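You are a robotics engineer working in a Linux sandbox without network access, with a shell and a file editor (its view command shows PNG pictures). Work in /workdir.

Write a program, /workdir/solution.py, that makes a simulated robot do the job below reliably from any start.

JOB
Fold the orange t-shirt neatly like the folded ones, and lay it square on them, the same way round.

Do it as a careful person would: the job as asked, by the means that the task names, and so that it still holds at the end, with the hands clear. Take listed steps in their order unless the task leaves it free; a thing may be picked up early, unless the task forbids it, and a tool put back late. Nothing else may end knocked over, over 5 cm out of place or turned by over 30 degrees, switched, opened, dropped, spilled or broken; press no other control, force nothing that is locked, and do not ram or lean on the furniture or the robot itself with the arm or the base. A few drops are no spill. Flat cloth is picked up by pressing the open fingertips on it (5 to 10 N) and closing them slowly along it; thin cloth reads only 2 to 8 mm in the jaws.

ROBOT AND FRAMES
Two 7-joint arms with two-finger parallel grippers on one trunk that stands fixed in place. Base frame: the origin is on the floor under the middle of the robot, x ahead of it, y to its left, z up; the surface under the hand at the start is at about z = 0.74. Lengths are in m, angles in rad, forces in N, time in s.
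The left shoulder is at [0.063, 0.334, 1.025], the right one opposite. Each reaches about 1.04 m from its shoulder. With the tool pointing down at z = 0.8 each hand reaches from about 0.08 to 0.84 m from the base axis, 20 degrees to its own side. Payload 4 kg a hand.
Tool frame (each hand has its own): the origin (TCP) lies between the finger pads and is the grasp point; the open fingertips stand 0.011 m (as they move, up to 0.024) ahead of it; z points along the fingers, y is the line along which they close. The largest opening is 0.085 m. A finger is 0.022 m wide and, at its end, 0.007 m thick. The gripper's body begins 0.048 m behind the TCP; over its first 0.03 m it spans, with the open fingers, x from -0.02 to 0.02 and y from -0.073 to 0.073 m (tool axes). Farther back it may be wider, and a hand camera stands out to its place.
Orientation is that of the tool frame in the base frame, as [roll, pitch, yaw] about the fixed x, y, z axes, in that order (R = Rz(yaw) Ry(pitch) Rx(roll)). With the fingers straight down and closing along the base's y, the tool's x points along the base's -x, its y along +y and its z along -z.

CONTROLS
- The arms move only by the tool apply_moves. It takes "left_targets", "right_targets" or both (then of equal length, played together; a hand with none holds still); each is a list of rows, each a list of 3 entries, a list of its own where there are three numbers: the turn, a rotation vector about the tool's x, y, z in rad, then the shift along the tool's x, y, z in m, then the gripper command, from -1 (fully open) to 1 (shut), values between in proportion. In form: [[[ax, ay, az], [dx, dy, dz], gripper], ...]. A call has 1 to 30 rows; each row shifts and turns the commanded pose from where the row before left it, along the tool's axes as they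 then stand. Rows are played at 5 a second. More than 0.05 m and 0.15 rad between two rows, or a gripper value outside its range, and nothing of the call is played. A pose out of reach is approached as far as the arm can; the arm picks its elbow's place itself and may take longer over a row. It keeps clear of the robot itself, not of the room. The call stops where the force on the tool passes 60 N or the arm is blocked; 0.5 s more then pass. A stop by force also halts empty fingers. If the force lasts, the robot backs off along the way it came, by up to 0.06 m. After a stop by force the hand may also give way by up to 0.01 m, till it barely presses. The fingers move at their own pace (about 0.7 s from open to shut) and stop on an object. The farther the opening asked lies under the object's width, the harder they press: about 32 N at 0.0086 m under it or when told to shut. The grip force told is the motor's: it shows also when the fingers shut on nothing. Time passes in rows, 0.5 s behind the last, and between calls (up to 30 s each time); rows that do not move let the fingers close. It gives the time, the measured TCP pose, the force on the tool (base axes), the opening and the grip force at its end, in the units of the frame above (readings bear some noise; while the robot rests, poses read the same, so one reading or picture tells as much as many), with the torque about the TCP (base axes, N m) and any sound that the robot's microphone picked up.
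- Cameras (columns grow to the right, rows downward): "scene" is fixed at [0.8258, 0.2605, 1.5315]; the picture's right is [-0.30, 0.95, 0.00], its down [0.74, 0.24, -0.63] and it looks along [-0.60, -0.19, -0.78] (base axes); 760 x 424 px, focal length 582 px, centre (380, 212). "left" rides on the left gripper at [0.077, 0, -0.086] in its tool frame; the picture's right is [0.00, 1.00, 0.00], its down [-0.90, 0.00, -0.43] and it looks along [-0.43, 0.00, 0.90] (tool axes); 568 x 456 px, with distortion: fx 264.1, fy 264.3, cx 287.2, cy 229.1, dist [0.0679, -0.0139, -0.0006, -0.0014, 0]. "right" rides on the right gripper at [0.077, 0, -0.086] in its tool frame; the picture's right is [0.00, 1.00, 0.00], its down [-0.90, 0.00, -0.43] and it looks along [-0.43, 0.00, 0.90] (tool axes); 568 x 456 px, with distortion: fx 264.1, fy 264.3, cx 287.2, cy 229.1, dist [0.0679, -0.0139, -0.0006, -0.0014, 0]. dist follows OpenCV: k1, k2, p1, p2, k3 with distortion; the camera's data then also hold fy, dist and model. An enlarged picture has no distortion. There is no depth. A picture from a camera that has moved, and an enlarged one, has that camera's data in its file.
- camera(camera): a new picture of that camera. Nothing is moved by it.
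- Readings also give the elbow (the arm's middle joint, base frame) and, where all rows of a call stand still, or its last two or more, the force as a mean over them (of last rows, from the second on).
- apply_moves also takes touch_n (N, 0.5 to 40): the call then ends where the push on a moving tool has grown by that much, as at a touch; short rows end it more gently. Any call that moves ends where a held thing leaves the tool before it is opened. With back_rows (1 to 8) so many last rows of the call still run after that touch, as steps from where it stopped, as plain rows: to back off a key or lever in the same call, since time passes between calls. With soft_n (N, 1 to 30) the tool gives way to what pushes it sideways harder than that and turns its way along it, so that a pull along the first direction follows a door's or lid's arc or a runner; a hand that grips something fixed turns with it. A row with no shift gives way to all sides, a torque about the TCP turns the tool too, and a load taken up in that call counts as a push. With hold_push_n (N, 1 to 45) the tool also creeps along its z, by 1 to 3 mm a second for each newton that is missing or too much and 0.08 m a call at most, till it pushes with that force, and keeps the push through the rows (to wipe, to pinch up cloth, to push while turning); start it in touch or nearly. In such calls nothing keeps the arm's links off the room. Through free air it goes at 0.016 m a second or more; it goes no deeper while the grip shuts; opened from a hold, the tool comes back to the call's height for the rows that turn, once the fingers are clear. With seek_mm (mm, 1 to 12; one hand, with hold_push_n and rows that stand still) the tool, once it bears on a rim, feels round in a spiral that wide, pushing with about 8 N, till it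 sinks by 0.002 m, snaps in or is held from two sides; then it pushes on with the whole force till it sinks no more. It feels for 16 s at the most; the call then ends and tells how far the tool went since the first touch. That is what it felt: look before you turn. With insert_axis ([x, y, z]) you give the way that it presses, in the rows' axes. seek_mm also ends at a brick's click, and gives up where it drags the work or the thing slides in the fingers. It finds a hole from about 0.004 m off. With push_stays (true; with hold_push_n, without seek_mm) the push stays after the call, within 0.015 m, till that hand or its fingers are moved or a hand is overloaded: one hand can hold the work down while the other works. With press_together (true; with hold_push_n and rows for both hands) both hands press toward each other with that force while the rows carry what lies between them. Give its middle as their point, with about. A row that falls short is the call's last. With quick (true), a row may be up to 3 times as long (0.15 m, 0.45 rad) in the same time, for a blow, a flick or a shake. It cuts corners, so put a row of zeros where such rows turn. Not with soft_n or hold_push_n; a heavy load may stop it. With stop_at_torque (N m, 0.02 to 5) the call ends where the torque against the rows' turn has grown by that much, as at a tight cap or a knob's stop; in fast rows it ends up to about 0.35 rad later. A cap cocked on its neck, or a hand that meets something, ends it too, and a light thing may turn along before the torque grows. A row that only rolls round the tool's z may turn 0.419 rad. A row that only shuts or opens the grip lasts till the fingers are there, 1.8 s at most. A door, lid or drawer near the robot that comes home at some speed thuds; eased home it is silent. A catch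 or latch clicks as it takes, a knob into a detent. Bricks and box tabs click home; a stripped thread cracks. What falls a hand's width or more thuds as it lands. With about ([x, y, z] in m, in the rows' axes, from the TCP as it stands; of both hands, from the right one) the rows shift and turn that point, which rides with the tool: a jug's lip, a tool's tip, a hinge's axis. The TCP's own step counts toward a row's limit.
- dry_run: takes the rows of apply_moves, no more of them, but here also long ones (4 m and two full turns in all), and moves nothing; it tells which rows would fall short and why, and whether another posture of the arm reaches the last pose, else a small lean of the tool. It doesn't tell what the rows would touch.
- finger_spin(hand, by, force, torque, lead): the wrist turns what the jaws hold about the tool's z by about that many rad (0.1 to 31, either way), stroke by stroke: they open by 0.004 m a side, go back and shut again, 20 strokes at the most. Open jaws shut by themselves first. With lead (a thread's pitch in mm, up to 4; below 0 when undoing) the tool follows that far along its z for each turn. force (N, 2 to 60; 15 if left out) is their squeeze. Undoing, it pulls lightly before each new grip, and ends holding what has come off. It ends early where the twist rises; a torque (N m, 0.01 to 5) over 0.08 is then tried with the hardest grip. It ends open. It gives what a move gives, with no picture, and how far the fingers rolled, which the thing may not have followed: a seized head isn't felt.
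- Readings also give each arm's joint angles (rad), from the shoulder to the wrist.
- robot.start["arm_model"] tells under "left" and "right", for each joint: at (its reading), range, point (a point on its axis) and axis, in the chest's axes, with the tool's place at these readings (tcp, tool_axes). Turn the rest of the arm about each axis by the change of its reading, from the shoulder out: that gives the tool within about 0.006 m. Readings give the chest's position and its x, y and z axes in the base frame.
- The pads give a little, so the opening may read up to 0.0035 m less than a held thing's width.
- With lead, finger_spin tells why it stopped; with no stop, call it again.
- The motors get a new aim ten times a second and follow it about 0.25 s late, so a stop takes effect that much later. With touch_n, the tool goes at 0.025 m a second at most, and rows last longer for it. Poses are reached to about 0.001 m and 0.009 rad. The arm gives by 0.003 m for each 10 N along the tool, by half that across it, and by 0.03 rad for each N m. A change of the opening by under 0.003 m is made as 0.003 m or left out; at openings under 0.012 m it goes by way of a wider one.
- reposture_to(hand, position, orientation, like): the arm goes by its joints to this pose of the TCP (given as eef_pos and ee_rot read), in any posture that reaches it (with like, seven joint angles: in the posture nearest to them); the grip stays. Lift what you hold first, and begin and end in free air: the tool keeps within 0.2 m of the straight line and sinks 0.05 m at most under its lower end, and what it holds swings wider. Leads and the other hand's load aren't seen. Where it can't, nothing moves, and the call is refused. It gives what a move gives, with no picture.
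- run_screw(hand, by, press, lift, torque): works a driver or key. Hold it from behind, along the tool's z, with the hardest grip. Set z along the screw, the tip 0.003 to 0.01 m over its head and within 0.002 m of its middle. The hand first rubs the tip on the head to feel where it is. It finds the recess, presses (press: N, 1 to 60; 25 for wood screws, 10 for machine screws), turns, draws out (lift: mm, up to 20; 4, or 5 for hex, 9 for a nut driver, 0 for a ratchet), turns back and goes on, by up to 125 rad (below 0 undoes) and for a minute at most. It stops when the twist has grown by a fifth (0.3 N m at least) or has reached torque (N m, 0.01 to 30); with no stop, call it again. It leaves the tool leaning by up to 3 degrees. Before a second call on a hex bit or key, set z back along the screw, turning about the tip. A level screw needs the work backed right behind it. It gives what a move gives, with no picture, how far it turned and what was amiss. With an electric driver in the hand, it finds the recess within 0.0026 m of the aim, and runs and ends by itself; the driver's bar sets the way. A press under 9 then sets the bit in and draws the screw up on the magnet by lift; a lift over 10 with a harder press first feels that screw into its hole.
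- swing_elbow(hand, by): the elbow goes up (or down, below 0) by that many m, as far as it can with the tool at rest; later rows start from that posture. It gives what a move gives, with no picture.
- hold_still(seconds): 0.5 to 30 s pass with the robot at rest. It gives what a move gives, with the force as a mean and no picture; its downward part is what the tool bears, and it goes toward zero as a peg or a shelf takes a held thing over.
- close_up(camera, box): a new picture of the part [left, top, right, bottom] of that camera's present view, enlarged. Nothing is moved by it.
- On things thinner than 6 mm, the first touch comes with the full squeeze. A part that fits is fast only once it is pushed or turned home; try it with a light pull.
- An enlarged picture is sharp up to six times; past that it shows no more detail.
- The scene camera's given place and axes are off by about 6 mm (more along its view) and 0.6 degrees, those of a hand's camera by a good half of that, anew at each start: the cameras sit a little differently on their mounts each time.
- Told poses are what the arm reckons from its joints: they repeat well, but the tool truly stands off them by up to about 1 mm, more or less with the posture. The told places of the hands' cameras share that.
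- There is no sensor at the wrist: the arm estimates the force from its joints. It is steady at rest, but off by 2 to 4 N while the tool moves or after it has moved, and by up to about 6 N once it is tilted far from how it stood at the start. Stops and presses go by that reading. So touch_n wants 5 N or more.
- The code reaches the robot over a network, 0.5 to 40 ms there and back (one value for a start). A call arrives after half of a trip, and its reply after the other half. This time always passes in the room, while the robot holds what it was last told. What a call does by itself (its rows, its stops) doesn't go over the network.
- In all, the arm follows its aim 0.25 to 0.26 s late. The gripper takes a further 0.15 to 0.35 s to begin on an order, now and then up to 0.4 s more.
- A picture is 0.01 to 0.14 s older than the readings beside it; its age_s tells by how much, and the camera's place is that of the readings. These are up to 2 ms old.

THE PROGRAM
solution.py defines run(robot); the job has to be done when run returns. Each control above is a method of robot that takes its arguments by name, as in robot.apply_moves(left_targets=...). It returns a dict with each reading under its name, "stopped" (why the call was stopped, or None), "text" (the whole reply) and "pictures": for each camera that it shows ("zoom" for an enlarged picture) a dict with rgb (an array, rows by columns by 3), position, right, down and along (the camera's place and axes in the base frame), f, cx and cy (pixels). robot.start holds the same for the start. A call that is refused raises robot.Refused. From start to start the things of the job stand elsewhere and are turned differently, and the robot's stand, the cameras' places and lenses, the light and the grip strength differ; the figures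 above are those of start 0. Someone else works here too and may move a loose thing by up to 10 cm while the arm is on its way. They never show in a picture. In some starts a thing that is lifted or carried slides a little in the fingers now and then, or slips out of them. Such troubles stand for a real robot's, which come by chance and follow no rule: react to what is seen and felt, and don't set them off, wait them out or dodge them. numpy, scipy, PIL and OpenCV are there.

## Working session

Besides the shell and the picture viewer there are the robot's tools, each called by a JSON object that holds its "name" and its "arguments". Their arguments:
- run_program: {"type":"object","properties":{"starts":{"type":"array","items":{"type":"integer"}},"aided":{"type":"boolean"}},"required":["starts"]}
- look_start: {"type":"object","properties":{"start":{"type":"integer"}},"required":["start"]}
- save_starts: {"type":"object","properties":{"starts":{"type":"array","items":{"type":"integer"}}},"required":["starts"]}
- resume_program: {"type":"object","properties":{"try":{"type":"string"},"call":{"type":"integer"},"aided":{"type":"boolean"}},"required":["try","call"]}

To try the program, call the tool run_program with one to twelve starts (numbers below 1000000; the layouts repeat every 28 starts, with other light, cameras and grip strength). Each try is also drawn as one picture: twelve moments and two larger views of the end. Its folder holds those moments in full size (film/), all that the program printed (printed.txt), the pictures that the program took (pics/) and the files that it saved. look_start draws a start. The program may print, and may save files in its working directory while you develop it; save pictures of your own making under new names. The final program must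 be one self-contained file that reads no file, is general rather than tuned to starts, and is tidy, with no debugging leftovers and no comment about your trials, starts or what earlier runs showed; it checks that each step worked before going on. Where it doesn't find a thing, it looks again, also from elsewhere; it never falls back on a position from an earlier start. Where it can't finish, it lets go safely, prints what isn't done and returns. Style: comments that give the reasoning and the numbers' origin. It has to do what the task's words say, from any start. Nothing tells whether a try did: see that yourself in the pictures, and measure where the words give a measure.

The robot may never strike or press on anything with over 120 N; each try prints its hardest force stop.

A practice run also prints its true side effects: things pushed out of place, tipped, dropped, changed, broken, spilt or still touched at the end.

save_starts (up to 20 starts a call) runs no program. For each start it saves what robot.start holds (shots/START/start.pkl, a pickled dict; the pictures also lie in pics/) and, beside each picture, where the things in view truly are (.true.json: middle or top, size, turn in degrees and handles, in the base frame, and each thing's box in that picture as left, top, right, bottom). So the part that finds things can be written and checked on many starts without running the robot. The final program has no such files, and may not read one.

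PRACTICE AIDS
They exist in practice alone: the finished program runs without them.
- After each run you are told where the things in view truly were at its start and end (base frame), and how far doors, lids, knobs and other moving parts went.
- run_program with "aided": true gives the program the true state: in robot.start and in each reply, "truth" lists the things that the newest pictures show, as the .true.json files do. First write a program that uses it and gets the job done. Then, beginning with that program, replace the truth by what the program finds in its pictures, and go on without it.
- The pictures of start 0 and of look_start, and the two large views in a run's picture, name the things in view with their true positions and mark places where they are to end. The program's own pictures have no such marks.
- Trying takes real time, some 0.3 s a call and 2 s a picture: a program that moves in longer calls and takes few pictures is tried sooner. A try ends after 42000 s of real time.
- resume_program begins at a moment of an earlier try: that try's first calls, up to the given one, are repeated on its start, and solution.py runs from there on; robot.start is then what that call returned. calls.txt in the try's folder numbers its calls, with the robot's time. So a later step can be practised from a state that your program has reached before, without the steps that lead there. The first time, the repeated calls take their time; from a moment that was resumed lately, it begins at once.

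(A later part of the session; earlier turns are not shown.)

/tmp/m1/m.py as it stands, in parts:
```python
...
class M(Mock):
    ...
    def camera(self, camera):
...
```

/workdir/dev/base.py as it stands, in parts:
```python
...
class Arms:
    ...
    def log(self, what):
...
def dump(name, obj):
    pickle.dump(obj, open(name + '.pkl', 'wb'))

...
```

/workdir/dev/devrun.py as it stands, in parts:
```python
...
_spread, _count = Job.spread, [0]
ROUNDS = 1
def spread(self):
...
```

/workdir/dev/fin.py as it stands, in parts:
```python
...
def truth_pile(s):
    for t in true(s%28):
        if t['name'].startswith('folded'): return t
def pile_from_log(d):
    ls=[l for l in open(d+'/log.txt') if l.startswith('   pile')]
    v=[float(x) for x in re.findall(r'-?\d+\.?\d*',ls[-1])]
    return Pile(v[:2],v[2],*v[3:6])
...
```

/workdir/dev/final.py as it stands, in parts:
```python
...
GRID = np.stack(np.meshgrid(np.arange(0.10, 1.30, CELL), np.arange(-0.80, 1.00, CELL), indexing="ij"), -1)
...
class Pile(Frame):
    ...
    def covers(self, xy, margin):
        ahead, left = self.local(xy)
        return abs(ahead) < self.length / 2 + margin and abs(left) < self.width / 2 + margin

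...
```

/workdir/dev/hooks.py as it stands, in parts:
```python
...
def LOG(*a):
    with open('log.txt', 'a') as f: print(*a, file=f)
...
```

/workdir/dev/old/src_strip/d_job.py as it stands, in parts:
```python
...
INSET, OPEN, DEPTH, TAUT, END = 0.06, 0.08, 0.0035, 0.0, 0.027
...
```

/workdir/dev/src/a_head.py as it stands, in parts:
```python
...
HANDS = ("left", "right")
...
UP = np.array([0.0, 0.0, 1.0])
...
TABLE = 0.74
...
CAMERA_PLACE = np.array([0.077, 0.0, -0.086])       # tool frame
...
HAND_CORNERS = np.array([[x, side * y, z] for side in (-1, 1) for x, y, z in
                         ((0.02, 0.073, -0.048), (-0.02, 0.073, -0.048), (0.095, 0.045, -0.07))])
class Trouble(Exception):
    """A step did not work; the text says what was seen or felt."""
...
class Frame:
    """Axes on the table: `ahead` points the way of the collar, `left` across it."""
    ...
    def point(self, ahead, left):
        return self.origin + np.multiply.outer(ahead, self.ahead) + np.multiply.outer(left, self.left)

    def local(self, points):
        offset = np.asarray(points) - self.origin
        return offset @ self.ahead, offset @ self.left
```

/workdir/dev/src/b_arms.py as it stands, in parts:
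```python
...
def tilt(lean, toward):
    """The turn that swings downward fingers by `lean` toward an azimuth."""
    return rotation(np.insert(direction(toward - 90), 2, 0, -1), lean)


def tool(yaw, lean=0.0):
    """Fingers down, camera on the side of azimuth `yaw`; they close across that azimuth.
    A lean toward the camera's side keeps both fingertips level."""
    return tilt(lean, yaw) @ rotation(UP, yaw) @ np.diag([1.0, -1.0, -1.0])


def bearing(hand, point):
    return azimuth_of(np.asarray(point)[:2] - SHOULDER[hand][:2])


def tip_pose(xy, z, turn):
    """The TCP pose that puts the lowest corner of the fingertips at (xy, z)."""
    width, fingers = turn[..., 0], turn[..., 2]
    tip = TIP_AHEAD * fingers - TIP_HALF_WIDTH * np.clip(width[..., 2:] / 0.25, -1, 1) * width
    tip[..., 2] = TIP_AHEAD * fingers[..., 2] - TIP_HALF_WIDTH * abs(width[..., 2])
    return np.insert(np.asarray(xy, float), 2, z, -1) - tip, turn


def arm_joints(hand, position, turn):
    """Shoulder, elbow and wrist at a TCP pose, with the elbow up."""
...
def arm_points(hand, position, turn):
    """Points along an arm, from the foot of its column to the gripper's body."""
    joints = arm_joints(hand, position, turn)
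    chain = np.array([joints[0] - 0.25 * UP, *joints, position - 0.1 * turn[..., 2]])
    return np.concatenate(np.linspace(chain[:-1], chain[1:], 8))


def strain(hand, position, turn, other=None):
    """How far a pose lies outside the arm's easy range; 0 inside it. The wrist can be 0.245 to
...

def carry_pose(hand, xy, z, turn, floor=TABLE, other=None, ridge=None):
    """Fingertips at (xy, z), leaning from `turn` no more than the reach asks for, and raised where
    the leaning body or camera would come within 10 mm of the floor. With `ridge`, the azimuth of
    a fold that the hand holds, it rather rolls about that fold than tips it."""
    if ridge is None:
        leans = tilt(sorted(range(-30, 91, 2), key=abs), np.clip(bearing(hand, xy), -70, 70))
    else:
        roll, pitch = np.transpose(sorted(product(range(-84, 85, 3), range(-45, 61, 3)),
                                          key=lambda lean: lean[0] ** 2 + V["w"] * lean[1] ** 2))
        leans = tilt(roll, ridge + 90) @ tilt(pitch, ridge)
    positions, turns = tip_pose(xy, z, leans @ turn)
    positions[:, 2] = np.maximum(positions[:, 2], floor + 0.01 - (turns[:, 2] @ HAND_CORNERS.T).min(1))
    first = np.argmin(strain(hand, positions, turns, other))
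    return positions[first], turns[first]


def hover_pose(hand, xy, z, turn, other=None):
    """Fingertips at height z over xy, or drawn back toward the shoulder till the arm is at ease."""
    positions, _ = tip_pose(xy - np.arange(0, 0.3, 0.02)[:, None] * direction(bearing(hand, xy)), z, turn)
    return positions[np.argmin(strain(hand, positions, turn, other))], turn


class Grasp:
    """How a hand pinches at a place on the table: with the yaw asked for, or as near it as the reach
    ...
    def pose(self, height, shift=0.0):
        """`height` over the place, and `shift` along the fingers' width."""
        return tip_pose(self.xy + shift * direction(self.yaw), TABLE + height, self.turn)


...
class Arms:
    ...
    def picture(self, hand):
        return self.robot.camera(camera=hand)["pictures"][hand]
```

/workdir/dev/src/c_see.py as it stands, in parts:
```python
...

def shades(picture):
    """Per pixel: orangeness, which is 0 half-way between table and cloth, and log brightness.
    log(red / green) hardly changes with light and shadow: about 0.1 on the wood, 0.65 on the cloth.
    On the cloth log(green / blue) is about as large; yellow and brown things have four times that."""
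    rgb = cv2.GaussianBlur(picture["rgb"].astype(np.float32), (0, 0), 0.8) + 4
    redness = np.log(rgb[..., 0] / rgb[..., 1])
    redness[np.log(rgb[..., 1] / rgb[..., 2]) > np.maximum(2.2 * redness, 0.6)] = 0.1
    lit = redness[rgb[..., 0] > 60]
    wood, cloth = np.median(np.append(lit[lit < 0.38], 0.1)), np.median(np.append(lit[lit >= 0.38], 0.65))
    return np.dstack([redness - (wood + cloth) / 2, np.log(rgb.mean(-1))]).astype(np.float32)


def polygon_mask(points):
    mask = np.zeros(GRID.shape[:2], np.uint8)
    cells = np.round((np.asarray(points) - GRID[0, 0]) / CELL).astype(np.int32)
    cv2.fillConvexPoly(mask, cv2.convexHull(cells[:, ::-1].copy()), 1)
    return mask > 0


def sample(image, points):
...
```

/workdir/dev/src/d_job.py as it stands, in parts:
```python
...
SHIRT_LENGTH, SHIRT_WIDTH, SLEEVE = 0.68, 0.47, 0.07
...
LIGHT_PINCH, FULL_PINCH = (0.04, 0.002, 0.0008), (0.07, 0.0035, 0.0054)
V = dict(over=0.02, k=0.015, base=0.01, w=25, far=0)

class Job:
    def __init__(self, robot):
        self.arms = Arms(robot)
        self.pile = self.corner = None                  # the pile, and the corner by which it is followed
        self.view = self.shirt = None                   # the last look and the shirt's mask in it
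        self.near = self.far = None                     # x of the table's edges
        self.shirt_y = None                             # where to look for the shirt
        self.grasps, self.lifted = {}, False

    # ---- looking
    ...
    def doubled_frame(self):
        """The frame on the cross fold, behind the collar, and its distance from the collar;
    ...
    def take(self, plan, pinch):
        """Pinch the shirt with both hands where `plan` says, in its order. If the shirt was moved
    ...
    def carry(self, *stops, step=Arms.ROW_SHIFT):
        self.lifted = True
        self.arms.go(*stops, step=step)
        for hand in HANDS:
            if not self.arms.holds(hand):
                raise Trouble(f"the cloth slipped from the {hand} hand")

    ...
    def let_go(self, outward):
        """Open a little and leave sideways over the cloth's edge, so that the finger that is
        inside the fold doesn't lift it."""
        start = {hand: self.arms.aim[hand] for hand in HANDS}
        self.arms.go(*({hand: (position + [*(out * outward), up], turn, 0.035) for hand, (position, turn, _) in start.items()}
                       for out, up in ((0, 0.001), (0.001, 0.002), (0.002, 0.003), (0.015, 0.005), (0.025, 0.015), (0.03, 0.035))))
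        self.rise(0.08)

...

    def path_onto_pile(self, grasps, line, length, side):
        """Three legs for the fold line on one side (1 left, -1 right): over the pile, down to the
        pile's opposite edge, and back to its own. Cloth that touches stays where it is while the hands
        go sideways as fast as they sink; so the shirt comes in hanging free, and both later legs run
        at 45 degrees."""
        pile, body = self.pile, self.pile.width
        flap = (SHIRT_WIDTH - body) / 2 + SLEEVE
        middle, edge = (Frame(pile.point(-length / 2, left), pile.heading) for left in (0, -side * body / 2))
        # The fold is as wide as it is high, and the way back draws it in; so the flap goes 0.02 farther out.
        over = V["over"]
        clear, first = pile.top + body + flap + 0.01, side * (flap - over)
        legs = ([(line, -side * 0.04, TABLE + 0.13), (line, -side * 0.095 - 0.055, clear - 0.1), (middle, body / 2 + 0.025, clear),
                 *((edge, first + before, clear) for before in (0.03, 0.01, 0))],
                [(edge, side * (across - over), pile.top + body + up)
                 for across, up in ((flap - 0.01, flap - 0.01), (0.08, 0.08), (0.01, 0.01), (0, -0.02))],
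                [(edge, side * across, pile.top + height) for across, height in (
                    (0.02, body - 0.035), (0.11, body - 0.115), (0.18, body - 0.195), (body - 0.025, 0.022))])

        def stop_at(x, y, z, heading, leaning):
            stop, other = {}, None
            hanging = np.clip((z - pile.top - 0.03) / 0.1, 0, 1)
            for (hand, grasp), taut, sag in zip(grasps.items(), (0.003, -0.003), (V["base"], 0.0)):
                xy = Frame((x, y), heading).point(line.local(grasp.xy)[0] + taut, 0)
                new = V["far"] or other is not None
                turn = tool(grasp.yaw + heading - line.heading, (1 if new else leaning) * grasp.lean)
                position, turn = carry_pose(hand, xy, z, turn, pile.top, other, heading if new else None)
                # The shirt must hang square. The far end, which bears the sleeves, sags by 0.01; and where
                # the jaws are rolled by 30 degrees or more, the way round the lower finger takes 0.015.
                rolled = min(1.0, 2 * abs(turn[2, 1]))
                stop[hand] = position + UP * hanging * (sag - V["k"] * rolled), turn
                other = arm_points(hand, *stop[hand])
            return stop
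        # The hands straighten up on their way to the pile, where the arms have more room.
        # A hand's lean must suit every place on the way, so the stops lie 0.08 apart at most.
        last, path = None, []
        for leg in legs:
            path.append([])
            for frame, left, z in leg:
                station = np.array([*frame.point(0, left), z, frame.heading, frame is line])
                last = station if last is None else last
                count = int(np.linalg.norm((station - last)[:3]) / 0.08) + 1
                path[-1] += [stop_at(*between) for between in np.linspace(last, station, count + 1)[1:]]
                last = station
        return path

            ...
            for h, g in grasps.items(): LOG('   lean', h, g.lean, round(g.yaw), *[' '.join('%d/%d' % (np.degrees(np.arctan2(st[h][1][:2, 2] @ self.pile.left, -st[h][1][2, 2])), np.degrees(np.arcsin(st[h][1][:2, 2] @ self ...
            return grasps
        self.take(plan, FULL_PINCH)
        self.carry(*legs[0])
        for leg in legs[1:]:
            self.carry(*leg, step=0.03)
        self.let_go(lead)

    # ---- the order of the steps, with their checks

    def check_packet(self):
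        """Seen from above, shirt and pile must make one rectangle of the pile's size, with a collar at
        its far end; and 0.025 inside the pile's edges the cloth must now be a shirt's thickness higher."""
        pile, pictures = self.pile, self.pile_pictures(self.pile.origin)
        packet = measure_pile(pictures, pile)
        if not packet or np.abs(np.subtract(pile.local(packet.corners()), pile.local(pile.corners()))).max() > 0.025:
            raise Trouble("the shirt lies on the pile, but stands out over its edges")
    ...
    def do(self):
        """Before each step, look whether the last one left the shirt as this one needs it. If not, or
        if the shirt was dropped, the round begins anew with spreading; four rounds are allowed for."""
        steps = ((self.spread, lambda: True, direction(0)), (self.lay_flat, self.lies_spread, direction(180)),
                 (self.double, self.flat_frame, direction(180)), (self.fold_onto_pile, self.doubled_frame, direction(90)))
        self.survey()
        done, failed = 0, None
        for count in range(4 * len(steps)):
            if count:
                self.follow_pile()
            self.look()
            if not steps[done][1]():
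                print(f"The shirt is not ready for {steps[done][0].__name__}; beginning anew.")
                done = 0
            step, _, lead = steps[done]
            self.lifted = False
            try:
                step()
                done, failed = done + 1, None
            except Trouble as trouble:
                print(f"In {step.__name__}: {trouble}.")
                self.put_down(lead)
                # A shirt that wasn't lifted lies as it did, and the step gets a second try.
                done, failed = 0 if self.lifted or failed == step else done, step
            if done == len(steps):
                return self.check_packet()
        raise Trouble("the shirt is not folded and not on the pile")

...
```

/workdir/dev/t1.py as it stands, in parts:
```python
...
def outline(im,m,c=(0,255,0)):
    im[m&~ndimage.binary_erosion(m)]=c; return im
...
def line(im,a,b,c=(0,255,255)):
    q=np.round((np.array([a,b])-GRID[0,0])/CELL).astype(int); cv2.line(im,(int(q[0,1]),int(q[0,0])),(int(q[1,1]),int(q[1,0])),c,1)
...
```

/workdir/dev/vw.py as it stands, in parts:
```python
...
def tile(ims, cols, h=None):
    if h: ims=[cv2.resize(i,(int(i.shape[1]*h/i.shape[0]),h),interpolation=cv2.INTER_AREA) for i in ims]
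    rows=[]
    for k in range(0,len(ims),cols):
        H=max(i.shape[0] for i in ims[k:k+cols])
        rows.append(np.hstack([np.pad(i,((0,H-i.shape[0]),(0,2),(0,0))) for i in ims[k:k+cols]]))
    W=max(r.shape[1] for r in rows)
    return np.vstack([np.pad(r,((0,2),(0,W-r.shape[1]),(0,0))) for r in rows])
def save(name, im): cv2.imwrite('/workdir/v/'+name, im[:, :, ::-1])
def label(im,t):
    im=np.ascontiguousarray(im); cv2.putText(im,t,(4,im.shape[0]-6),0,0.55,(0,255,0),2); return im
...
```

```bash
cd /workdir; cat > dev/col.py <<'E'
exec(open('/workdir/dev/t1.py').read())
fs=[f for f in glob.glob('/workdir/shots/*/pics/000_*.png')+glob.glob('/workdir/runs/03*/pics/*.png')+glob.glob('/workdir/runs/02[56]*/pics/*.png') if 'scene' not in f]
print(len(fs))
H=np.zeros((3,256,256)); score=[]
for f in fs:
    rgb=cv2.GaussianBlur(cv2.imread(f)[:260,:,::-1].astype(np.float32),(0,0),0.8)
    g=cv2.morphologyEx(rgb,cv2.MORPH_GRADIENT,np.ones((5,5),np.uint8)).max(-1)<25
    R,G,B=rgb[g].T
    for k,y in enumerate((R-G,R-B,np.log((R+4)/(G+4))*250)):
        H[k]+=np.histogram2d(y+20,G,256,[[0,256],[0,256]])[0]>3
    score.append((int(((R-B>85)&(G>175)&(R>235)).sum()),f))
im=np.hstack([cv2.applyColorMap(np.clip(np.log1p(h[::-1])*34,0,255).astype(np.uint8),cv2.COLORMAP_INFERNO) for h in H])[...,::-1]
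im=cv2.resize(im,None,fx=2.5,fy=2.5,interpolation=cv2.INTER_NEAREST).copy()
for k in range(3):
    for v in range(0,250,50):
        cv2.line(im,(int((k*256+v)*2.5),0),(int((k*256+v)*2.5),640),(80,160,80),1)
for v in range(0,250,25): cv2.line(im,(0,int((235-v)*2.5)),(1920,int((235-v)*2.5)),(80,160,80),1)
save('p.jpg',im)
score.sort(reverse=True); import pickle; pickle.dump(score,open('/tmp/score.pkl','wb'))
for s in score[:40]: print(s)
E
python dev/col.py
```

```text
2363
(31368, '/workdir/runs/030_start23/pics/125_left.png')
(16350, '/workdir/runs/030_start23/pics/140_right.png')
(15012, '/workdir/runs/031_start12/pics/062_left.png')
(14005, '/workdir/runs/026_start23/pics/138_right.png')
(12878, '/workdir/runs/030_start2/pics/090_left.png')
(12678, '/workdir/runs/030_start23/pics/093_left.png')
(11961, '/workdir/runs/026_start23/pics/031_left.png')
(11752, '/workdir/runs/030_start23/pics/031_left.png')
(11539, '/workdir/runs/026_start23/pics/121_left.png')
(9826, '/workdir/runs/031_start12/pics/093_left.png')
(9711, '/workdir/runs/026_start9/pics/059_left.png')
(8709, '/workdir/runs/030_start7/pics/056_right.png')
(8650, '/workdir/runs/030_start19/pics/147_left.png')
(8303, '/workdir/runs/030_start2/pics/138_left.png')
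(8033, '/workdir/runs/026_start7/pics/055_right.png')
(7454, '/workdir/runs/030_start2/pics/136_left.png')
(7304, '/workdir/runs/031_start13/pics/138_left.png')
(7219, '/workdir/runs/025_start7/pics/058_left.png')
(6831, '/workdir/runs/031_start12/pics/029_left.png')
(6496, '/workdir/runs/026_start23/pics/061_left.png')
(6288, '/workdir/runs/026_start13/pics/135_left.png')
(5525, '/workdir/runs/026_start9/pics/088_left.png')
(5121, '/workdir/runs/031_start12/pics/060_left.png')
(5078, '/workdir/runs/030_start13/pics/136_left.png')
(4833, '/workdir/runs/025_start13/pics/118_left.png')
(4809, '/workdir/runs/030_start2/pics/153_right.png')
(4753, '/workdir/runs/031_start12/pics/090_left.png')
(4358, '/workdir/shots/308/pics/000_right.png')
(3828, '/workdir/runs/026_start23/pics/089_left.png')
(3426, '/workdir/runs/030_start23/pics/062_left.png')
(3198, '/workdir/runs/026_start23/pics/059_left.png')
(3188, '/workdir/shots/1032/pics/000_left.png')
(2792, '/workdir/runs/030_start23/pics/059_left.png')
(2683, '/workdir/shots/1039/pics/000_left.png')
(2608, '/workdir/runs/026_start9/pics/031_left.png')
(2563, '/workdir/runs/026_start9/pics/122_left.png')
(2497, '/workdir/runs/030_start7/pics/054_right.png')
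(1972, '/workdir/runs/026_start7/pics/130_right.png')
(1915, '/workdir/runs/030_start23/pics/091_left.png')
(1906, '/workdir/shots/1031/pics/000_left.png')
```

View /workdir/v/p.jpg

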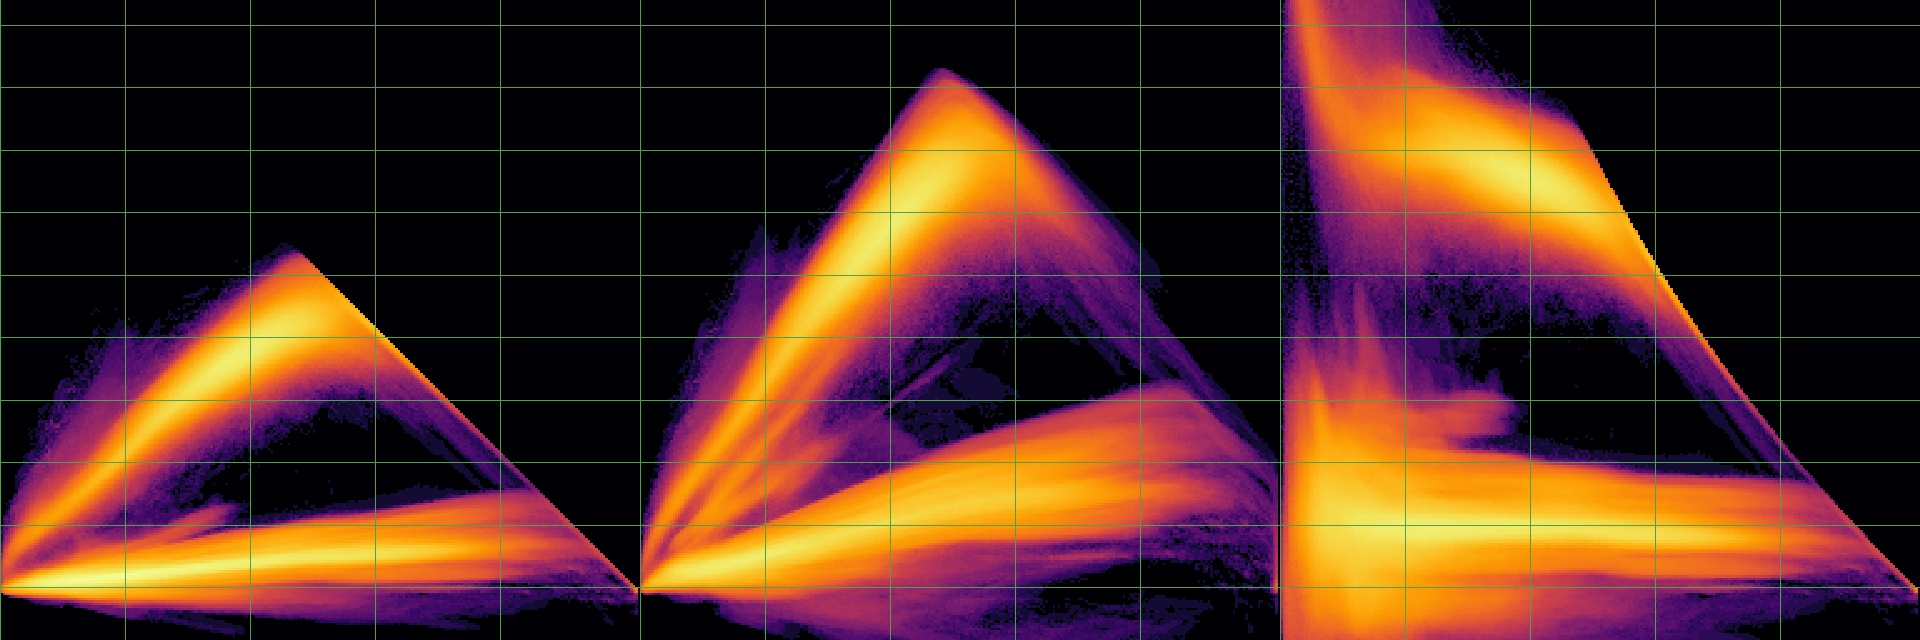

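```bash
cd /workdir; python - <<'E'
p='dev/src/c_see.py'; s=open(p).read()
a=s.index('def shades'); b=s.index('def polygon_mask')
s=s[:a]+'''def shades(picture):
    """Per pixel: orangeness, which is 0 half-way between table and cloth, and log brightness."""
    rgb = cv2.GaussianBlur(picture["rgb"].astype(np.float32), (0, 0), 0.8) + 4
    red, green, blue = np.moveaxis(rgb, -1, 0)
    # log(red / green) hardly changes from light to shadow: about 0.1 on the wood, 0.65 on the cloth.
    # On the cloth log(green / blue) is about as large; yellow and brown things have four times that.
    redness, warmth = np.log(red / green), np.log(red / blue)
    redness[warmth - redness > np.maximum(2.2 * redness, 0.6)] = 0.1
    lit = redness[red > 60]
    wood, cloth = np.median(np.append(lit[lit < 0.3], 0.1)), np.median(np.append(lit[lit >= 0.38], 0.65))
    # In a lamp's glare red is at the top of its range, and the cloth pales as green rises. It still
    # lacks blue: log(red / blue) stays near 1.9 log(265 / green), and at least 0.2 over bright wood's.
    bright_wood = np.median(np.append(warmth[(green > 150) & (green < 225) & (redness < 0.2)], 0.45))
    pale_cloth = np.maximum(1.9 * np.log(265 / green), bright_wood + 0.2)
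    in_glare = np.where((red > 220) & (green > 150), warmth - (bright_wood + pale_cloth) / 2, -1)
    return np.dstack([np.maximum(redness - (wood + cloth) / 2, in_glare), np.log(rgb.mean(-1))]).astype(np.float32)


'''+s[b:]
open(p,'w').write(s)
E
cat > dev/col2.py <<'E'
exec(open('/workdir/dev/t1.py').read())
o={}; exec(''.join(open('/workdir/dev/old/src_030/'+f).read() for f in ('a_head.py','b_arms.py','c_see.py')),o)
fs=[f for f in glob.glob('/workdir/shots/*/pics/000_*.png')+glob.glob('/workdir/runs/03*/pics/*.png')+glob.glob('/workdir/runs/02[3-6]*/pics/*.png') if 'scene' not in f]
k=np.ones((3,3),np.uint8); sc=[]
def masks(f):
    p=dict(rgb=cv2.imread(f)[:262,:,::-1].copy()); p2=dict(rgb=cv2.imread(f)[:,:,::-1].copy())
    return p['rgb'],(shades(p2)[:262,:,0]>0),(o['shades'](p2)[:262,:,0]>0)
for f in fs:
    im,a,b=masks(f)
    sc.append((int(cv2.morphologyEx((a^b).astype(np.uint8),cv2.MORPH_OPEN,k).sum()),f))
sc.sort(reverse=True); print(len(sc),sum(s[0]>50 for s in sc))
out=[];seen={}
for n,f in sc:
    key=f.split('/')[3].split('start')[-1]
    seen[key]=seen.get(key,0)+1
    if seen[key]>2: continue
    im,a,b=masks(f); im=im.copy(); outline(im,b,(0,0,255)); outline(im,a,(0,255,0))
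    out.append(label(im,f'{n} '+f[14:-4].replace('pics/','')))
    if len(out)==28: break
save('p.jpg',tile(out,4))
E
python dev/col2.py
```

```text
2385 140
```

View /workdir/v/p.jpg

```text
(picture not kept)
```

```bash
cd /workdir; python - <<'E'
p='dev/src/c_see.py'; s=open(p).read()
s=s.replace('''    in_glare = np.where((red > 220) & (green > 150), warmth - (bright_wood + pale_cloth) / 2, -1)
    return np.dstack([np.maximum(redness - (wood + cloth) / 2, in_glare), np.log(rgb.mean(-1))]).astype(np.float32)
''','''    in_glare = (red > 220) & (green > 150) & (warmth > (bright_wood + pale_cloth) / 2)
    redness[in_glare] = cloth
    return np.dstack([redness - (wood + cloth) / 2, np.log(rgb.mean(-1))]).astype(np.float32)
''')
open(p,'w').write(s)
E
cat > dev/corn.py <<'E'
# corn.py RUN...: the packet's true corners in the true pile's frame (mm; the pile's box is +-186 by +-143)
import sys,re,ast
exec(open('/workdir/dev/fin.py').read().split("if __name__")[0])
for run in sys.argv[1:]:
  for d in sorted(glob.glob(f'/workdir/runs/{run}_start*'),key=lambda d:int(d.split('start')[1])):
    s=int(d.split('start')[1]); T=open(d+'/log.txt').read()
    if 'check_packet' not in T: continue
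    P=truth_pile(s); fr=Frame(P['centre'][:2],P['yaw']+90)
    t=ast.literal_eval([l for l in T.split('\n') if l.startswith('       T')][-1].strip()[2:])
    c=np.array(fr.local(np.array(t['corners'])[:,:2])).T*1000
    o={(a>0,l>0):f'({a:4.0f},{l:4.0f})' for a,l in c}
    f=lambda p:'(%4.0f,%4.0f)'%tuple(np.array(fr.local(np.array(p[:2])))*1000)
    g=re.findall(r"grasps (.*)",T)[-1]; g=re.findall(r"\], (-?\d+), (\d+)",g)
    print(run,str(s).rjust(4),re.findall('chosen (.*)',T)[-1].rjust(8),'FL',o.get((True,True)),'FR',o.get((True,False)),'NL',o.get((False,True)),'NR',o.get((False,False)),'neck',f(t['neck']),'mid',f(t['centre']),'top',t['top_z'],g,'mine',f(pile_from_log(d).origin))
E
python dev/corn.py 030 031
```

```text
030    2   1 left FL ( 149, 132) FR ( 171,-130) NL (-178, 125) NR (-173,-115) neck ( 171, -12) mid ( -11,  -5) top 0.82 [('-1', '0'), ('-1', '3')] mine (  -1,  -5)
030    4   1 left FL ( 136, 149) FR ( 151,-128) NL (-181, 136) NR (-180, -96) neck ( 155,  -1) mid ( -19,   8) top 0.825 [('0', '0'), ('0', '0')] mine (  -2,   6)
030    7   1 left FL ( 147, 138) FR ( 150,-143) NL (-173, 138) NR (-176,-124) neck ( 161,   3) mid ( -14,  -5) top 0.815 [('0', '0'), ('0', '3')] mine (  -6,  -5)
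030   11  -1 left FL ( 154, 119) FR ( 142,-173) NL (-167, 107) NR (-179,-149) neck ( 171, -31) mid ( -10, -22) top 0.812 [('-1', '0'), ('5', '18')] mine (  -4, -10)
030   13  1 right FL ( 133, 120) FR ( 140,-136) NL (-182, 118) NR (-158,-119) neck ( 146,  -9) mid ( -24,  -6) top 0.827 [('6', '30'), ('0', '12')] mine (  -1, -11)
030   15  -1 left FL ( 163, 130) FR ( 142,-154) NL (-157, 140) NR (-187,-140) neck ( 161, -22) mid ( -16,  -9) top 0.817 [('0', '0'), ('12', '3')] mine (  -9,  -9)
030   19 -1 right FL ( 160, 138) FR ( 153,-148) NL (-171, 122) NR (-181,-142) neck ( 169, -14) mid ( -15,  -7) top 0.82 [('0', '12'), ('0', '0')] mine (  -6,  -5)
030   20  1 right FL ( 130, 137) FR ( 129,-141) NL (-190, 124) NR (-151,-138) neck ( 147,  -6) mid ( -25,  -7) top 0.83 [('0', '0'), ('0', '0')] mine (  -7,  -5)
030   21  1 right FL ( 132, 144) FR ( 147,-126) NL (-194, 127) NR (-171,-106) neck ( 156,  -1) mid ( -25,  -1) top 0.838 [('0', '0'), ('0', '0')] mine (  -9,  -2)
030   23   1 left FL ( 156, 127) FR ( 173,-155) NL (-163, 125) NR (-167,-122) neck ( 174, -12) mid (  -5, -12) top 0.831 [('0', '0'), ('0', '0')] mine (   6,  -9)
030   25   1 left FL ( 144, 153) FR ( 144,-136) NL (-179, 135) NR (-182,-109) neck ( 160,   8) mid ( -20,   3) top 0.831 [('0', '0'), ('24', '21')] mine (   2,   1)
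030   26  1 right FL ( 129, 138) FR ( 147,-144) NL (-176, 127) NR (-170,-133) neck ( 149,  -1) mid ( -18, -12) top 0.819 [('0', '12'), ('0', '0')] mine (  -3,  -5)
031   10  1 right FL ( 133, 133) FR ( 153,-137) NL (-188, 125) NR (-187,-114) neck ( 154,  -7) mid ( -19,  -3) top 0.817 [('-1', '12'), ('-1', '0')] mine (  -7,  -2)
031   11  -1 left FL ( 167, 136) FR ( 159,-159) NL (-154, 133) NR (-169,-140) neck ( 179, -19) mid (  -5,  -8) top 0.823 [('0', '0'), ('0', '9')] mine (  -5,  -9)
031   13  1 right FL ( 125, 122) FR ( 137,-144) NL (-167, 128) NR (-176,-108) neck ( 144,  -5) mid ( -25, -10) top 0.831 [('6', '30'), ('0', '12')] mine (  -2, -11)
031   14  1 right FL ( 148, 143) FR ( 154,-140) NL (-173, 133) NR (-187,-113) neck ( 165,  -5) mid ( -15,  -2) top 0.816 [('0', '0'), ('0', '0')] mine (  -0,  -1)
031   16  1 right FL ( 137, 133) FR ( 142,-151) NL (-176, 129) NR (-191,-108) neck ( 158, -10) mid ( -21,  -5) top 0.82 [('0', '0'), ('0', '0')] mine (  -2,  -3)
031   18  1 right FL ( 140, 142) FR ( 153,-157) NL (-179, 130) NR (-178,-127) neck ( 164,  -8) mid ( -15, -10) top 0.822 [('0', '0'), ('0', '0')] mine (  -5,  -5)
031   20  1 right FL ( 131, 137) FR ( 139,-140) NL (-187, 123) NR (-182,-131) neck ( 151,  -2) mid ( -23,  -7) top 0.817 [('-1', '0'), ('-1', '0')] mine (  -8,  -5)
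031   21  1 right FL ( 134, 143) FR ( 145,-150) NL (-203, 120) NR (-187,-117) neck ( 154,  -3) mid ( -26,  -5) top 0.819 [('0', '0'), ('0', '0')] mine (  -9,  -3)
031   22  1 right FL ( 143, 139) FR ( 152,-148) NL (-177, 125) NR (-187,-129) neck ( 159,  -3) mid ( -19, -11) top 0.82 [('-1', '0'), ('-1', '0')] mine (  -1,  -9)
031   26  1 right FL ( 131, 128) FR ( 141,-146) NL (-190, 116) NR (-189,-122) neck ( 145,  -1) mid ( -25,  -6) top 0.819 [('-1', '12'), ('-1', '0')] mine (  -2,  -4)
```

```bash
cd /workdir/dev; python - <<'E'
p='src/b_arms.py'; s=open(p).read()
a=s.index('def carry_pose'); b=s.index('def hover_pose')
s=s[:a]+'''def carry_pose(hand, xy, z, turn, floor=TABLE, other=None, toward=None):
    """Fingertips at (xy, z), leaning from `turn` no more than the reach asks for: toward the azimuth
    given, or away from the shoulder. The hand is raised where its body or camera would come within
    10 mm of the floor."""
    toward = np.clip(bearing(hand, xy), -70, 70) if toward is None else toward
    positions, turns = tip_pose(xy, z, tilt(sorted(range(-30, 91, 2), key=abs), toward) @ turn)
    positions[:, 2] = np.maximum(positions[:, 2], floor + 0.01 - (turns[:, 2] @ HAND_CORNERS.T).min(1))
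    first = np.argmin(strain(hand, positions, turns, other))
    return positions[first], turns[first]


'''+s[b:]
s=s.replace('''    """Points along an arm, from the foot of its column to the gripper's body."""
    joints = arm_joints(hand, position, turn)
    chain = np.array([joints[0] - 0.25 * UP, *joints, position - 0.1 * turn[..., 2]])
    return np.concatenate(np.linspace(chain[:-1], chain[1:], 8))
''','''    """Points along an arm, from the foot of its column to the gripper's body and its camera."""
    joints = arm_joints(hand, position, turn)
    chain = np.array([joints[0] - 0.25 * UP, *joints, position - 0.1 * turn[..., 2], position + turn @ CAMERA_PLACE])
    return np.concatenate(np.linspace(chain[:-1], chain[1:], 8))
''')
open(p,'w').write(s)

p='src/d_job.py'; s=open(p).read()
s=s.replace("V = dict(over=0.02, k=0.015, base=0.01, w=25, far=0)","V = dict(near=0.0, force=None, ahead=0.007)")
a=s.index('    def path_onto_pile'); b=s.index('    # ---- the order of the steps')
s=s[:a]+'''    def path_onto_pile(self, grasps, line, length, side):
        """Three legs for the fold line on one side (1 left, -1 right): over the pile, down to the
        pile's opposite edge, and back to its own. Cloth that touches stays where it is while the hands
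        go sideways as fast as they sink; so the shirt comes in hanging free, and both later legs run
        at 45 degrees."""
        pile, body = self.pile, self.pile.width
        flap = (SHIRT_WIDTH - body) / 2 + SLEEVE
        # The cross fold bulges by 0.007 beyond the near pinch when it is laid down again.
        middle, edge = (Frame(pile.point(V["ahead"] - length / 2, left), pile.heading) for left in (0, -side * body / 2))
        # The fold is as wide as it is high, and the way back draws it in; so the flap goes 0.02 farther out.
        over = 0.02
        clear, first = pile.top + body + flap + 0.01, side * (flap - over)
        legs = ([(line, -side * 0.04, TABLE + 0.13), (line, -side * 0.095 - 0.055, clear - 0.1), (middle, body / 2 + 0.025, clear),
                 *((edge, first + before, clear) for before in (0.03, 0.01, 0))],
                [(edge, side * (across - over), pile.top + body + up)
                 for across, up in ((flap - 0.01, flap - 0.01), (0.08, 0.08), (0.01, 0.01), (0, -0.02))],
                [(edge, side * across, pile.top + height) for across, height in (
                    (0.02, body - 0.035), (0.11, body - 0.115), (0.18, body - 0.195), (body - 0.025, 0.022))])

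        def stop_at(x, y, z, heading, leaning):
            stop, other = {}, None
            hanging = np.clip((z - pile.top - 0.03) / 0.1, 0, 1)
            for (hand, grasp), taut, sag in zip(grasps.items(), (0.003, -0.003), (0.01, 0.0)):
                twist = -side * V["near"] * (other is not None) * (1 - leaning) * np.clip((z - pile.top - 0.03) / 0.2, 0, 1)
                xy = Frame((x, y), heading).point(line.local(grasp.xy)[0] + taut, twist)
                turn = tool(grasp.yaw + heading - line.heading, leaning * grasp.lean)
                # A near hand that tips forward by 15 degrees pleats the cross fold; so it reaches across by rolling.
                aside = bearing(hand, xy) - heading
                toward = heading + 90 * np.sign(aside) if other is not None and abs(aside) > 35 else None
                position, turn = carry_pose(hand, xy, z, turn, pile.top + 0.02, other, toward)
                # The shirt must hang square. The far end, which bears the sleeves, sags by 0.01; and where
                # the jaws are rolled by 30 degrees or more, the way round the lower finger takes 0.015.
                rolled = min(1.0, 2 * abs(turn[2, 1]))
                stop[hand] = position + UP * hanging * (sag - 0.015 * rolled), turn
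                other = arm_points(hand, *stop[hand])
            return stop
        # The hands straighten up on their way to the pile, where the arms have more room.
        # A hand's lean must suit every place on the way, so the stops lie 0.08 apart at most.
        last, path = None, []
        for leg in legs:
            path.append([])
            for frame, left, z in leg:
                station = np.array([*frame.point(0, left), z, frame.heading, frame is line])
                last = station if last is None else last
                count = int(np.linalg.norm((station - last)[:3]) / 0.08) + 1
                path[-1] += [stop_at(*between) for between in np.linspace(last, station, count + 1)[1:]]
                last = station
        return path

    def fold_onto_pile(self):
        """Hang the doubled shirt by one of its long fold lines and lay it on the pile in a zigzag.
        The hands stand in line; of both fold lines and both orders of the hands, the easiest is taken."""
        legs = lead = None
        failed = list(self.ways_tried)

        def plan():
            nonlocal legs, lead
            doubled = self.doubled_frame()
            if not doubled:
                raise Trouble("the shirt does not lie doubled")
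            frame, length = doubled
            options = []
            for side, (far, near) in product((1, -1), (HANDS[::-1], HANDS)):
                line = Frame(frame.point(0, side * (self.pile.width / 2 + 0.003)), frame.heading)
                # The far pinch must take the lower half too, which ends at the hem.
                shoulder = self.view.edge(self.shirt, line.origin[None], line.ahead)[0]
                far_end = np.nanmin([shoulder, SHIRT_LENGTH - length - 0.006])
                grasps = {far: Grasp(far, line.point(far_end - 0.03, 0), line.heading)}
                # The near hand comes down past the far one, which waits up to 0.11 lower.
                passed = np.vstack([arm_points(far, *grasps[far].pose(0.06 - lower)) for lower in (0, 0.055, 0.11)])
                grasps[near] = Grasp(near, line.point(0.022, 0), line.heading, other=passed)
                if any(self.pile.covers(grasp.xy, 0.045) for grasp in grasps.values()):
                    continue
                path = self.path_onto_pile(grasps, line, length, side)
                excess = max(max(strain(far, *stop[far]), strain(near, *stop[near], arm_points(far, *stop[far])))
                             for leg in path for stop in leg)
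                # At the pile's right edge the left hand would lean low over the shirt, so that way costs more.
                cost = excess + sum(grasp.cost for grasp in grasps.values()) + 0.03 * (side == -1) + 0.1 * failed.count((side, far))
                cost -= 0.08 * (V["force"] == (side, far))
                options.append((cost, grasps, path, (side, far)))
                LOG('   option', side, far, round(options[-1][0], 3), round(excess, 3), [(round(g.excess, 3), round(g.yaw), g.lean) for g in grasps.values()], round(length, 3), round(frame.heading, 1), round(shoulder, 3))
            if not options:
                raise Trouble("the shirt lies too far on the pile to be pinched")
            _, grasps, legs, way = min(options, key=lambda option: option[0])
            self.ways_tried.append(way)
            lead = way[0] * self.pile.left
            LOG('   chosen', *way)
            for h, g in grasps.items(): LOG('   lean', h, g.lean, round(g.yaw), *[' '.join('%d/%d' % (np.degrees(np.arctan2(st[h][1][:2, 2] @ self.pile.left, -st[h][1][2, 2])), np.degrees(np.arcsin(st[h][1][:2, 2] @ self.pile.ahead))) for st in leg) + ' |' for leg in legs], round(legs[-1][-1][h][0][2] - self.pile.top, 3))
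            return grasps
        self.take(plan, FULL_PINCH)
        self.carry(*legs[0])
        for leg in legs[1:]:
            self.carry(*leg, step=0.03)
        self.let_go(lead)

'''+s[b:]
s=s.replace("        self.grasps, self.lifted = {}, False\n","        self.grasps, self.lifted, self.ways_tried = {}, False, []\n")
s=s.replace('''            if not steps[done][1]():
                print(f"The shirt is not ready for {steps[done][0].__name__}; beginning anew.")
                done = 0
''','''            if not steps[done][1]():
                print(f"The shirt is not ready for {steps[done][0].__name__}.")
                # Where it lies lengthwise but askew, its hem corners show, and laying it flat gets a second try.
                again = done == 2 and not again and np.ptp(GRID[self.shirt][:, 0]) > 0.8 * SHIRT_LENGTH
                done = 1 if again else 0
''').replace("done, failed = 0, None\n","done, failed, again = 0, None, False\n")
open(p,'w').write(s)
E
cat > var.py <<'E'
def setup(robot): pass
def vary(v):
    if v in (12, 16, 22, 20): V['near'] = 0.02
    else: V['force'] = (-1, 'right')
    LOG('variant', v, V['near'])
E
sed -i 's/^ROUNDS = 1/ROUNDS = 2/' devrun.py
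cat > mockall.sh <<'E'
#!/bin/bash
cd /workdir/dev
run(){ for s in "$@"; do mkdir -p /tmp/m$s; sed "s#/tmp/mock#/tmp/m$s#g" mock2.py > /tmp/m$s/m.py; echo "$(python /tmp/m$s/m.py $s 2>&1 | grep -v 'does not cover' | grep -v 'call 3[78]' | sed 's/np.float64//g; s/time.*gap//' | cut -c1-150 | tr '\n' ' ') $(grep -E 'option|chosen' /tmp/m$s/log.txt | sed 's/np.float64//g; s/\].*//; s/(0.0), //g; s/\.0)/)/g; s/[][(),]//g' | cut -c10-70 | tr '\n' '|') END $(grep '^   lean' /tmp/m$s/log.txt | awk '{printf "%s %s  ", $(NF-2), $NF}')"; done; }
(run $(seq 0 13) > /tmp/a.txt &  run $(seq 14 27) > /tmp/b.txt; wait); cat /tmp/a.txt /tmp/b.txt
E
./build.sh; time ./mockall.sh
```

```text
start 0  ((0.135), 115) cpu 10   1 right 0.073 0.005 6 27 -162 -9| 1 left 0.018 0.0 0 0 18 33| -1 right -0.046 0.004 0 0 0 0| -1 left 0.032 0.002 0 0 0 0| -1 right| END 0/0 0.046  -23/0 0.044  
start 1  ((0.133), 116) cpu 10   1 right 0.011 0.006 6 18 -6 0| 1 left 0.018 0.001 0 0 18 30| -1 right -0.044 0.006 0 0 0 0| -1 left 0.03 0.0 0 0 0 0| -1 right| END 0/0 0.046  -23/0 0.044  
start 2  ((0.127), 110) cpu 9   1 right 0.081 0.005 6 33 36 60| 1 left 0.03 0.012 0 0 18 33| -1 right -0.043 0.006 0 0 0 6| -1 left 0.03 0.0 0 6 0 0| -1 right| END 0/0 0.046  -44/0 0.046  
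start 3  ((0.133), 114) cpu 9   1 right 0.041 0.004 6 24 36 15| 1 left 0.017 0.001 0 0 18 30| -1 right -0.046 0.004 0 0 0 0| -1 left 0.033 0.003 0 0 0 0| -1 right| END 0/0 0.046  -32/0 0.042  
start 4  ((0.136), 124) cpu 9   1 right 0.008 0.005 6 15 0 0| 1 left 0.012 0.0 0 0 12 30| -1 right -0.042 0.008 0 0 0 0| -1 left 0.03 0.0 0 0 0 0| -1 right| END 0/0 0.046  -35/0 0.041  
start 5  ((0.136), 110) cpu 9   1 right 0.018 0.005 0 21 18 15| 1 left 0.013 0.0 0 0 12 30| -1 right -0.046 0.004 0 0 0 0| -1 left 0.03 0.0 0 0 0 0| -1 right| END 0/0 0.046  -30/0 0.043  
start 6  ((0.131), 111) cpu 9   1 right 0.17 0.005 6 36 0.001 -72 60| 1 left 0.033 0.005 0 0 24 39| -1 right -0.046 0.004 0 0 0 0| -1 left 0.03 0.0 0 0 0 0| -1 right| END 0/0 0.046  -36/0 0.041  
start 7  ((0.138), 111) cpu 10   1 right 0.023 0.006 6 24 12 27| 1 left 0.017 0.008 0 0 12 24| -1 right -0.044 0.004 0 0 -6 12| -1 left 0.031 0.0 0 12 0 0| -1 right| END 0/0 0.046  -38/0 0.042  
start 8  ((0.111), 118) cpu 10   1 right 0.154 0.004 12 39 -66 60| 1 left 0.028 0.003 0 0 18 42| -1 right -0.045 0.005 0 0 0 3| -1 left 0.033 0.003 0 3 0 0| -1 right| END 0/0 0.046  -17/0 0.045  
start 9  ((0.124), 122) cpu 10   1 right 0.119 0.052 6 27 -162 -9| 1 left 0.02 0.002 0 0 18 33| -1 right -0.041 0.009 0 0 0 0| -1 left 0.033 0.003 0 0 0 0| -1 right| END 0/0 0.046  -29/0 0.043  
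start 10  ((0.136), 111) cpu 10   1 right 0.008 0.004 6 18 0 3| 1 left 0.064 0.059 0 0 6 21| -1 right -0.042 0.006 0 0 -6 12| -1 left 0.072 0.04 0 15 0 0| -1 right| END 0/0 0.046  -48/0 0.053  
  SHORT call 112 phase 3 left 0.01 5 [0.44  0.174 0.759] [ 0.34  1.45 -1.01  2.26  1.93  2.04 -3.05] start 11  ((0.098), 112) cpu 11   1 right 0.14 0.003 0.05 48 60 0 0| 1 left 0.075 0.004 0 0 42 57| -1 right 0.009 0.002 6 33 24 57| -1 left 0.045 0.003 0 0 12 30| -1 right| END 0/0 0.046  -2/0 0.046  
start 12  ((0.142), 112) cpu 13   1 right 0.009 0.009 0 6 0 0| 1 left 0.027 0.023 0 0 -12 -9| -1 right 0.035 0.005 0 0 0 0| -1 left 0.034 0.004 0 0 0 0| 1 right| END 0/0 0.046  0/0 0.046  
start 13  ((0.135), 106) cpu 9   1 right 0.066 0.004 6 30 36 48| 1 left 0.049 0.035 0 0 12 33| -1 right -0.044 0.006 0 0 0 6| -1 left 0.049 0.019 0 9 0 0| -1 right| END 0/0 0.046  -38/0 0.041  
start 14  ((0.131), 112) cpu 10   1 right 0.022 0.021 0 9 0 0| 1 left 0.059 0.057 0 0 6 12| -1 right -0.04 0.008 0 0 -6 12| -1 left 0.056 0.026 0 9 0 0| -1 right| END 0/0 0.046  -70/0 0.084  
start 15  ((0.11), 65) cpu 11   1 right 0.216 0.02 0.096 54 60 0 0| 1 left 0.103 0.003 0 0 54 60| -1 right 0.102 0.002 12 39 -66 60| -1 left 0.06 0.003 0 0 18 45| -1 left| END -10/12 0.047  0/0 0.046  
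start 16  ((0.13), 124) cpu 10   1 right 0.007 0.006 0 9 0 0| 1 left 0.047 0.045 0 0 6 12| -1 right 0.039 0.006 0 0 -6 15| -1 left 0.05 0.018 0 12 0 0| 1 right| END 0/0 0.046  -8/0 0.046  
start 17  ((0.129), 123) cpu 9   1 right 0.009 0.006 6 15 0 0| 1 left 0.019 0.004 0 0 18 27| -1 right -0.041 0.009 0 0 0 0| -1 left 0.034 0.004 0 0 0 0| -1 right| END 0/0 0.046  -29/0 0.043  
start 18  ((0.121), 111) cpu 9   1 right 0.006 0.006 0 3 0 0| 1 left 0.089 0.089 0 0 0 0| -1 right -0.039 0.005 0 0 -12 18| -1 left 0.094 0.061 0 15 0 0| -1 right| END 0/0 0.046  -65/0 0.08  
start 19  ((0.152), 117) cpu 11   1 right 0.103 0.003 54 60 0 0| 1 left 0.127 0.002 0 0 66 54| -1 right -0.046 0.001 6 15 0 0| -1 left 0.048 0.006 0 0 12 30| -1 right| END 0/0 0.046  0/0 0.046  
start 20  ((0.132), 124) cpu 9   1 right 0.005 0.005 0 0 0 0| 1 left 0.064 0.064 0 0 0 0| -1 right 0.043 0.006 0 0 -12 21| -1 left 0.069 0.039 0 9 0 0| 1 right| END 0/0 0.046  -8/0 0.046  
start 21  ((0.131), 112) cpu 10   1 right 0.006 0.006 0 0 0 0| 1 left 0.059 0.059 0 0 0 0| -1 right -0.042 0.007 0 0 6 -6| -1 left 0.07 0.04 0 3 0 0| -1 right| END 0/0 0.046  -46/0 0.05  
start 22  ((0.127), 124) cpu 10   1 right 0.006 0.006 0 0 0 0| 1 left 0.037 0.037 0 0 0 0| -1 right 0.04 0.008 0 0 6 -6| -1 left 0.04 0.01 0 3 0 0| 1 right| END 0/0 0.046  -8/0 0.046  
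start 23  ((0.123), 114) cpu 10   1 right 0.019 0.005 0 21 18 15| 1 left 0.012 0.0 0 0 12 30| -1 right -0.042 0.008 0 0 0 0| -1 left 0.031 0.001 0 0 0 0| -1 right| END 0/0 0.046  -26/0 0.044  
start 24  ((0.135), 116) cpu 10   1 right 0.011 0.007 6 18 -6 0| 1 left 0.016 0.0 0 0 18 30| -1 right -0.046 0.004 0 0 0 0| -1 left 0.03 0.0 0 0 0 0| -1 right| END 0/0 0.046  -19/0 0.045  
start 25  ((0.134), 118) cpu 12   1 right 0.164 0.005 6 39 0.011 -66 60| 1 left 0.027 0.004 0 0 18 39| -1 right -0.046 0.004 0 0 0 3| -1 left 0.032 0.001 0 3 0 0| -1 right| END 0/0 0.046  -22/0 0.044  
start 26  ((0.132), 110) cpu 12   1 right 0.015 0.013 0 12 0 0| 1 left 0.109 0.107 0 0 6 6| -1 right -0.035 0.005 0 0 -12 27| -1 left 0.157 0.083 0 27 -30 42| -1 right| END 0/0 0.046  -70/0 0.085  
start 27  ((0.126), 125) cpu 8   1 right 0.171 0.006 6 36 0.001 -72 60| 1 left 0.033 0.005 0 0 24 39| -1 right -0.043 0.007 0 0 0 0| -1 left 0.034 0.004 0 0 0 0| -1 right| END 0/0 0.046  -22/0 0.044  
real	2m29.338s
user	4m38.183s
sys	0m11.731s
```

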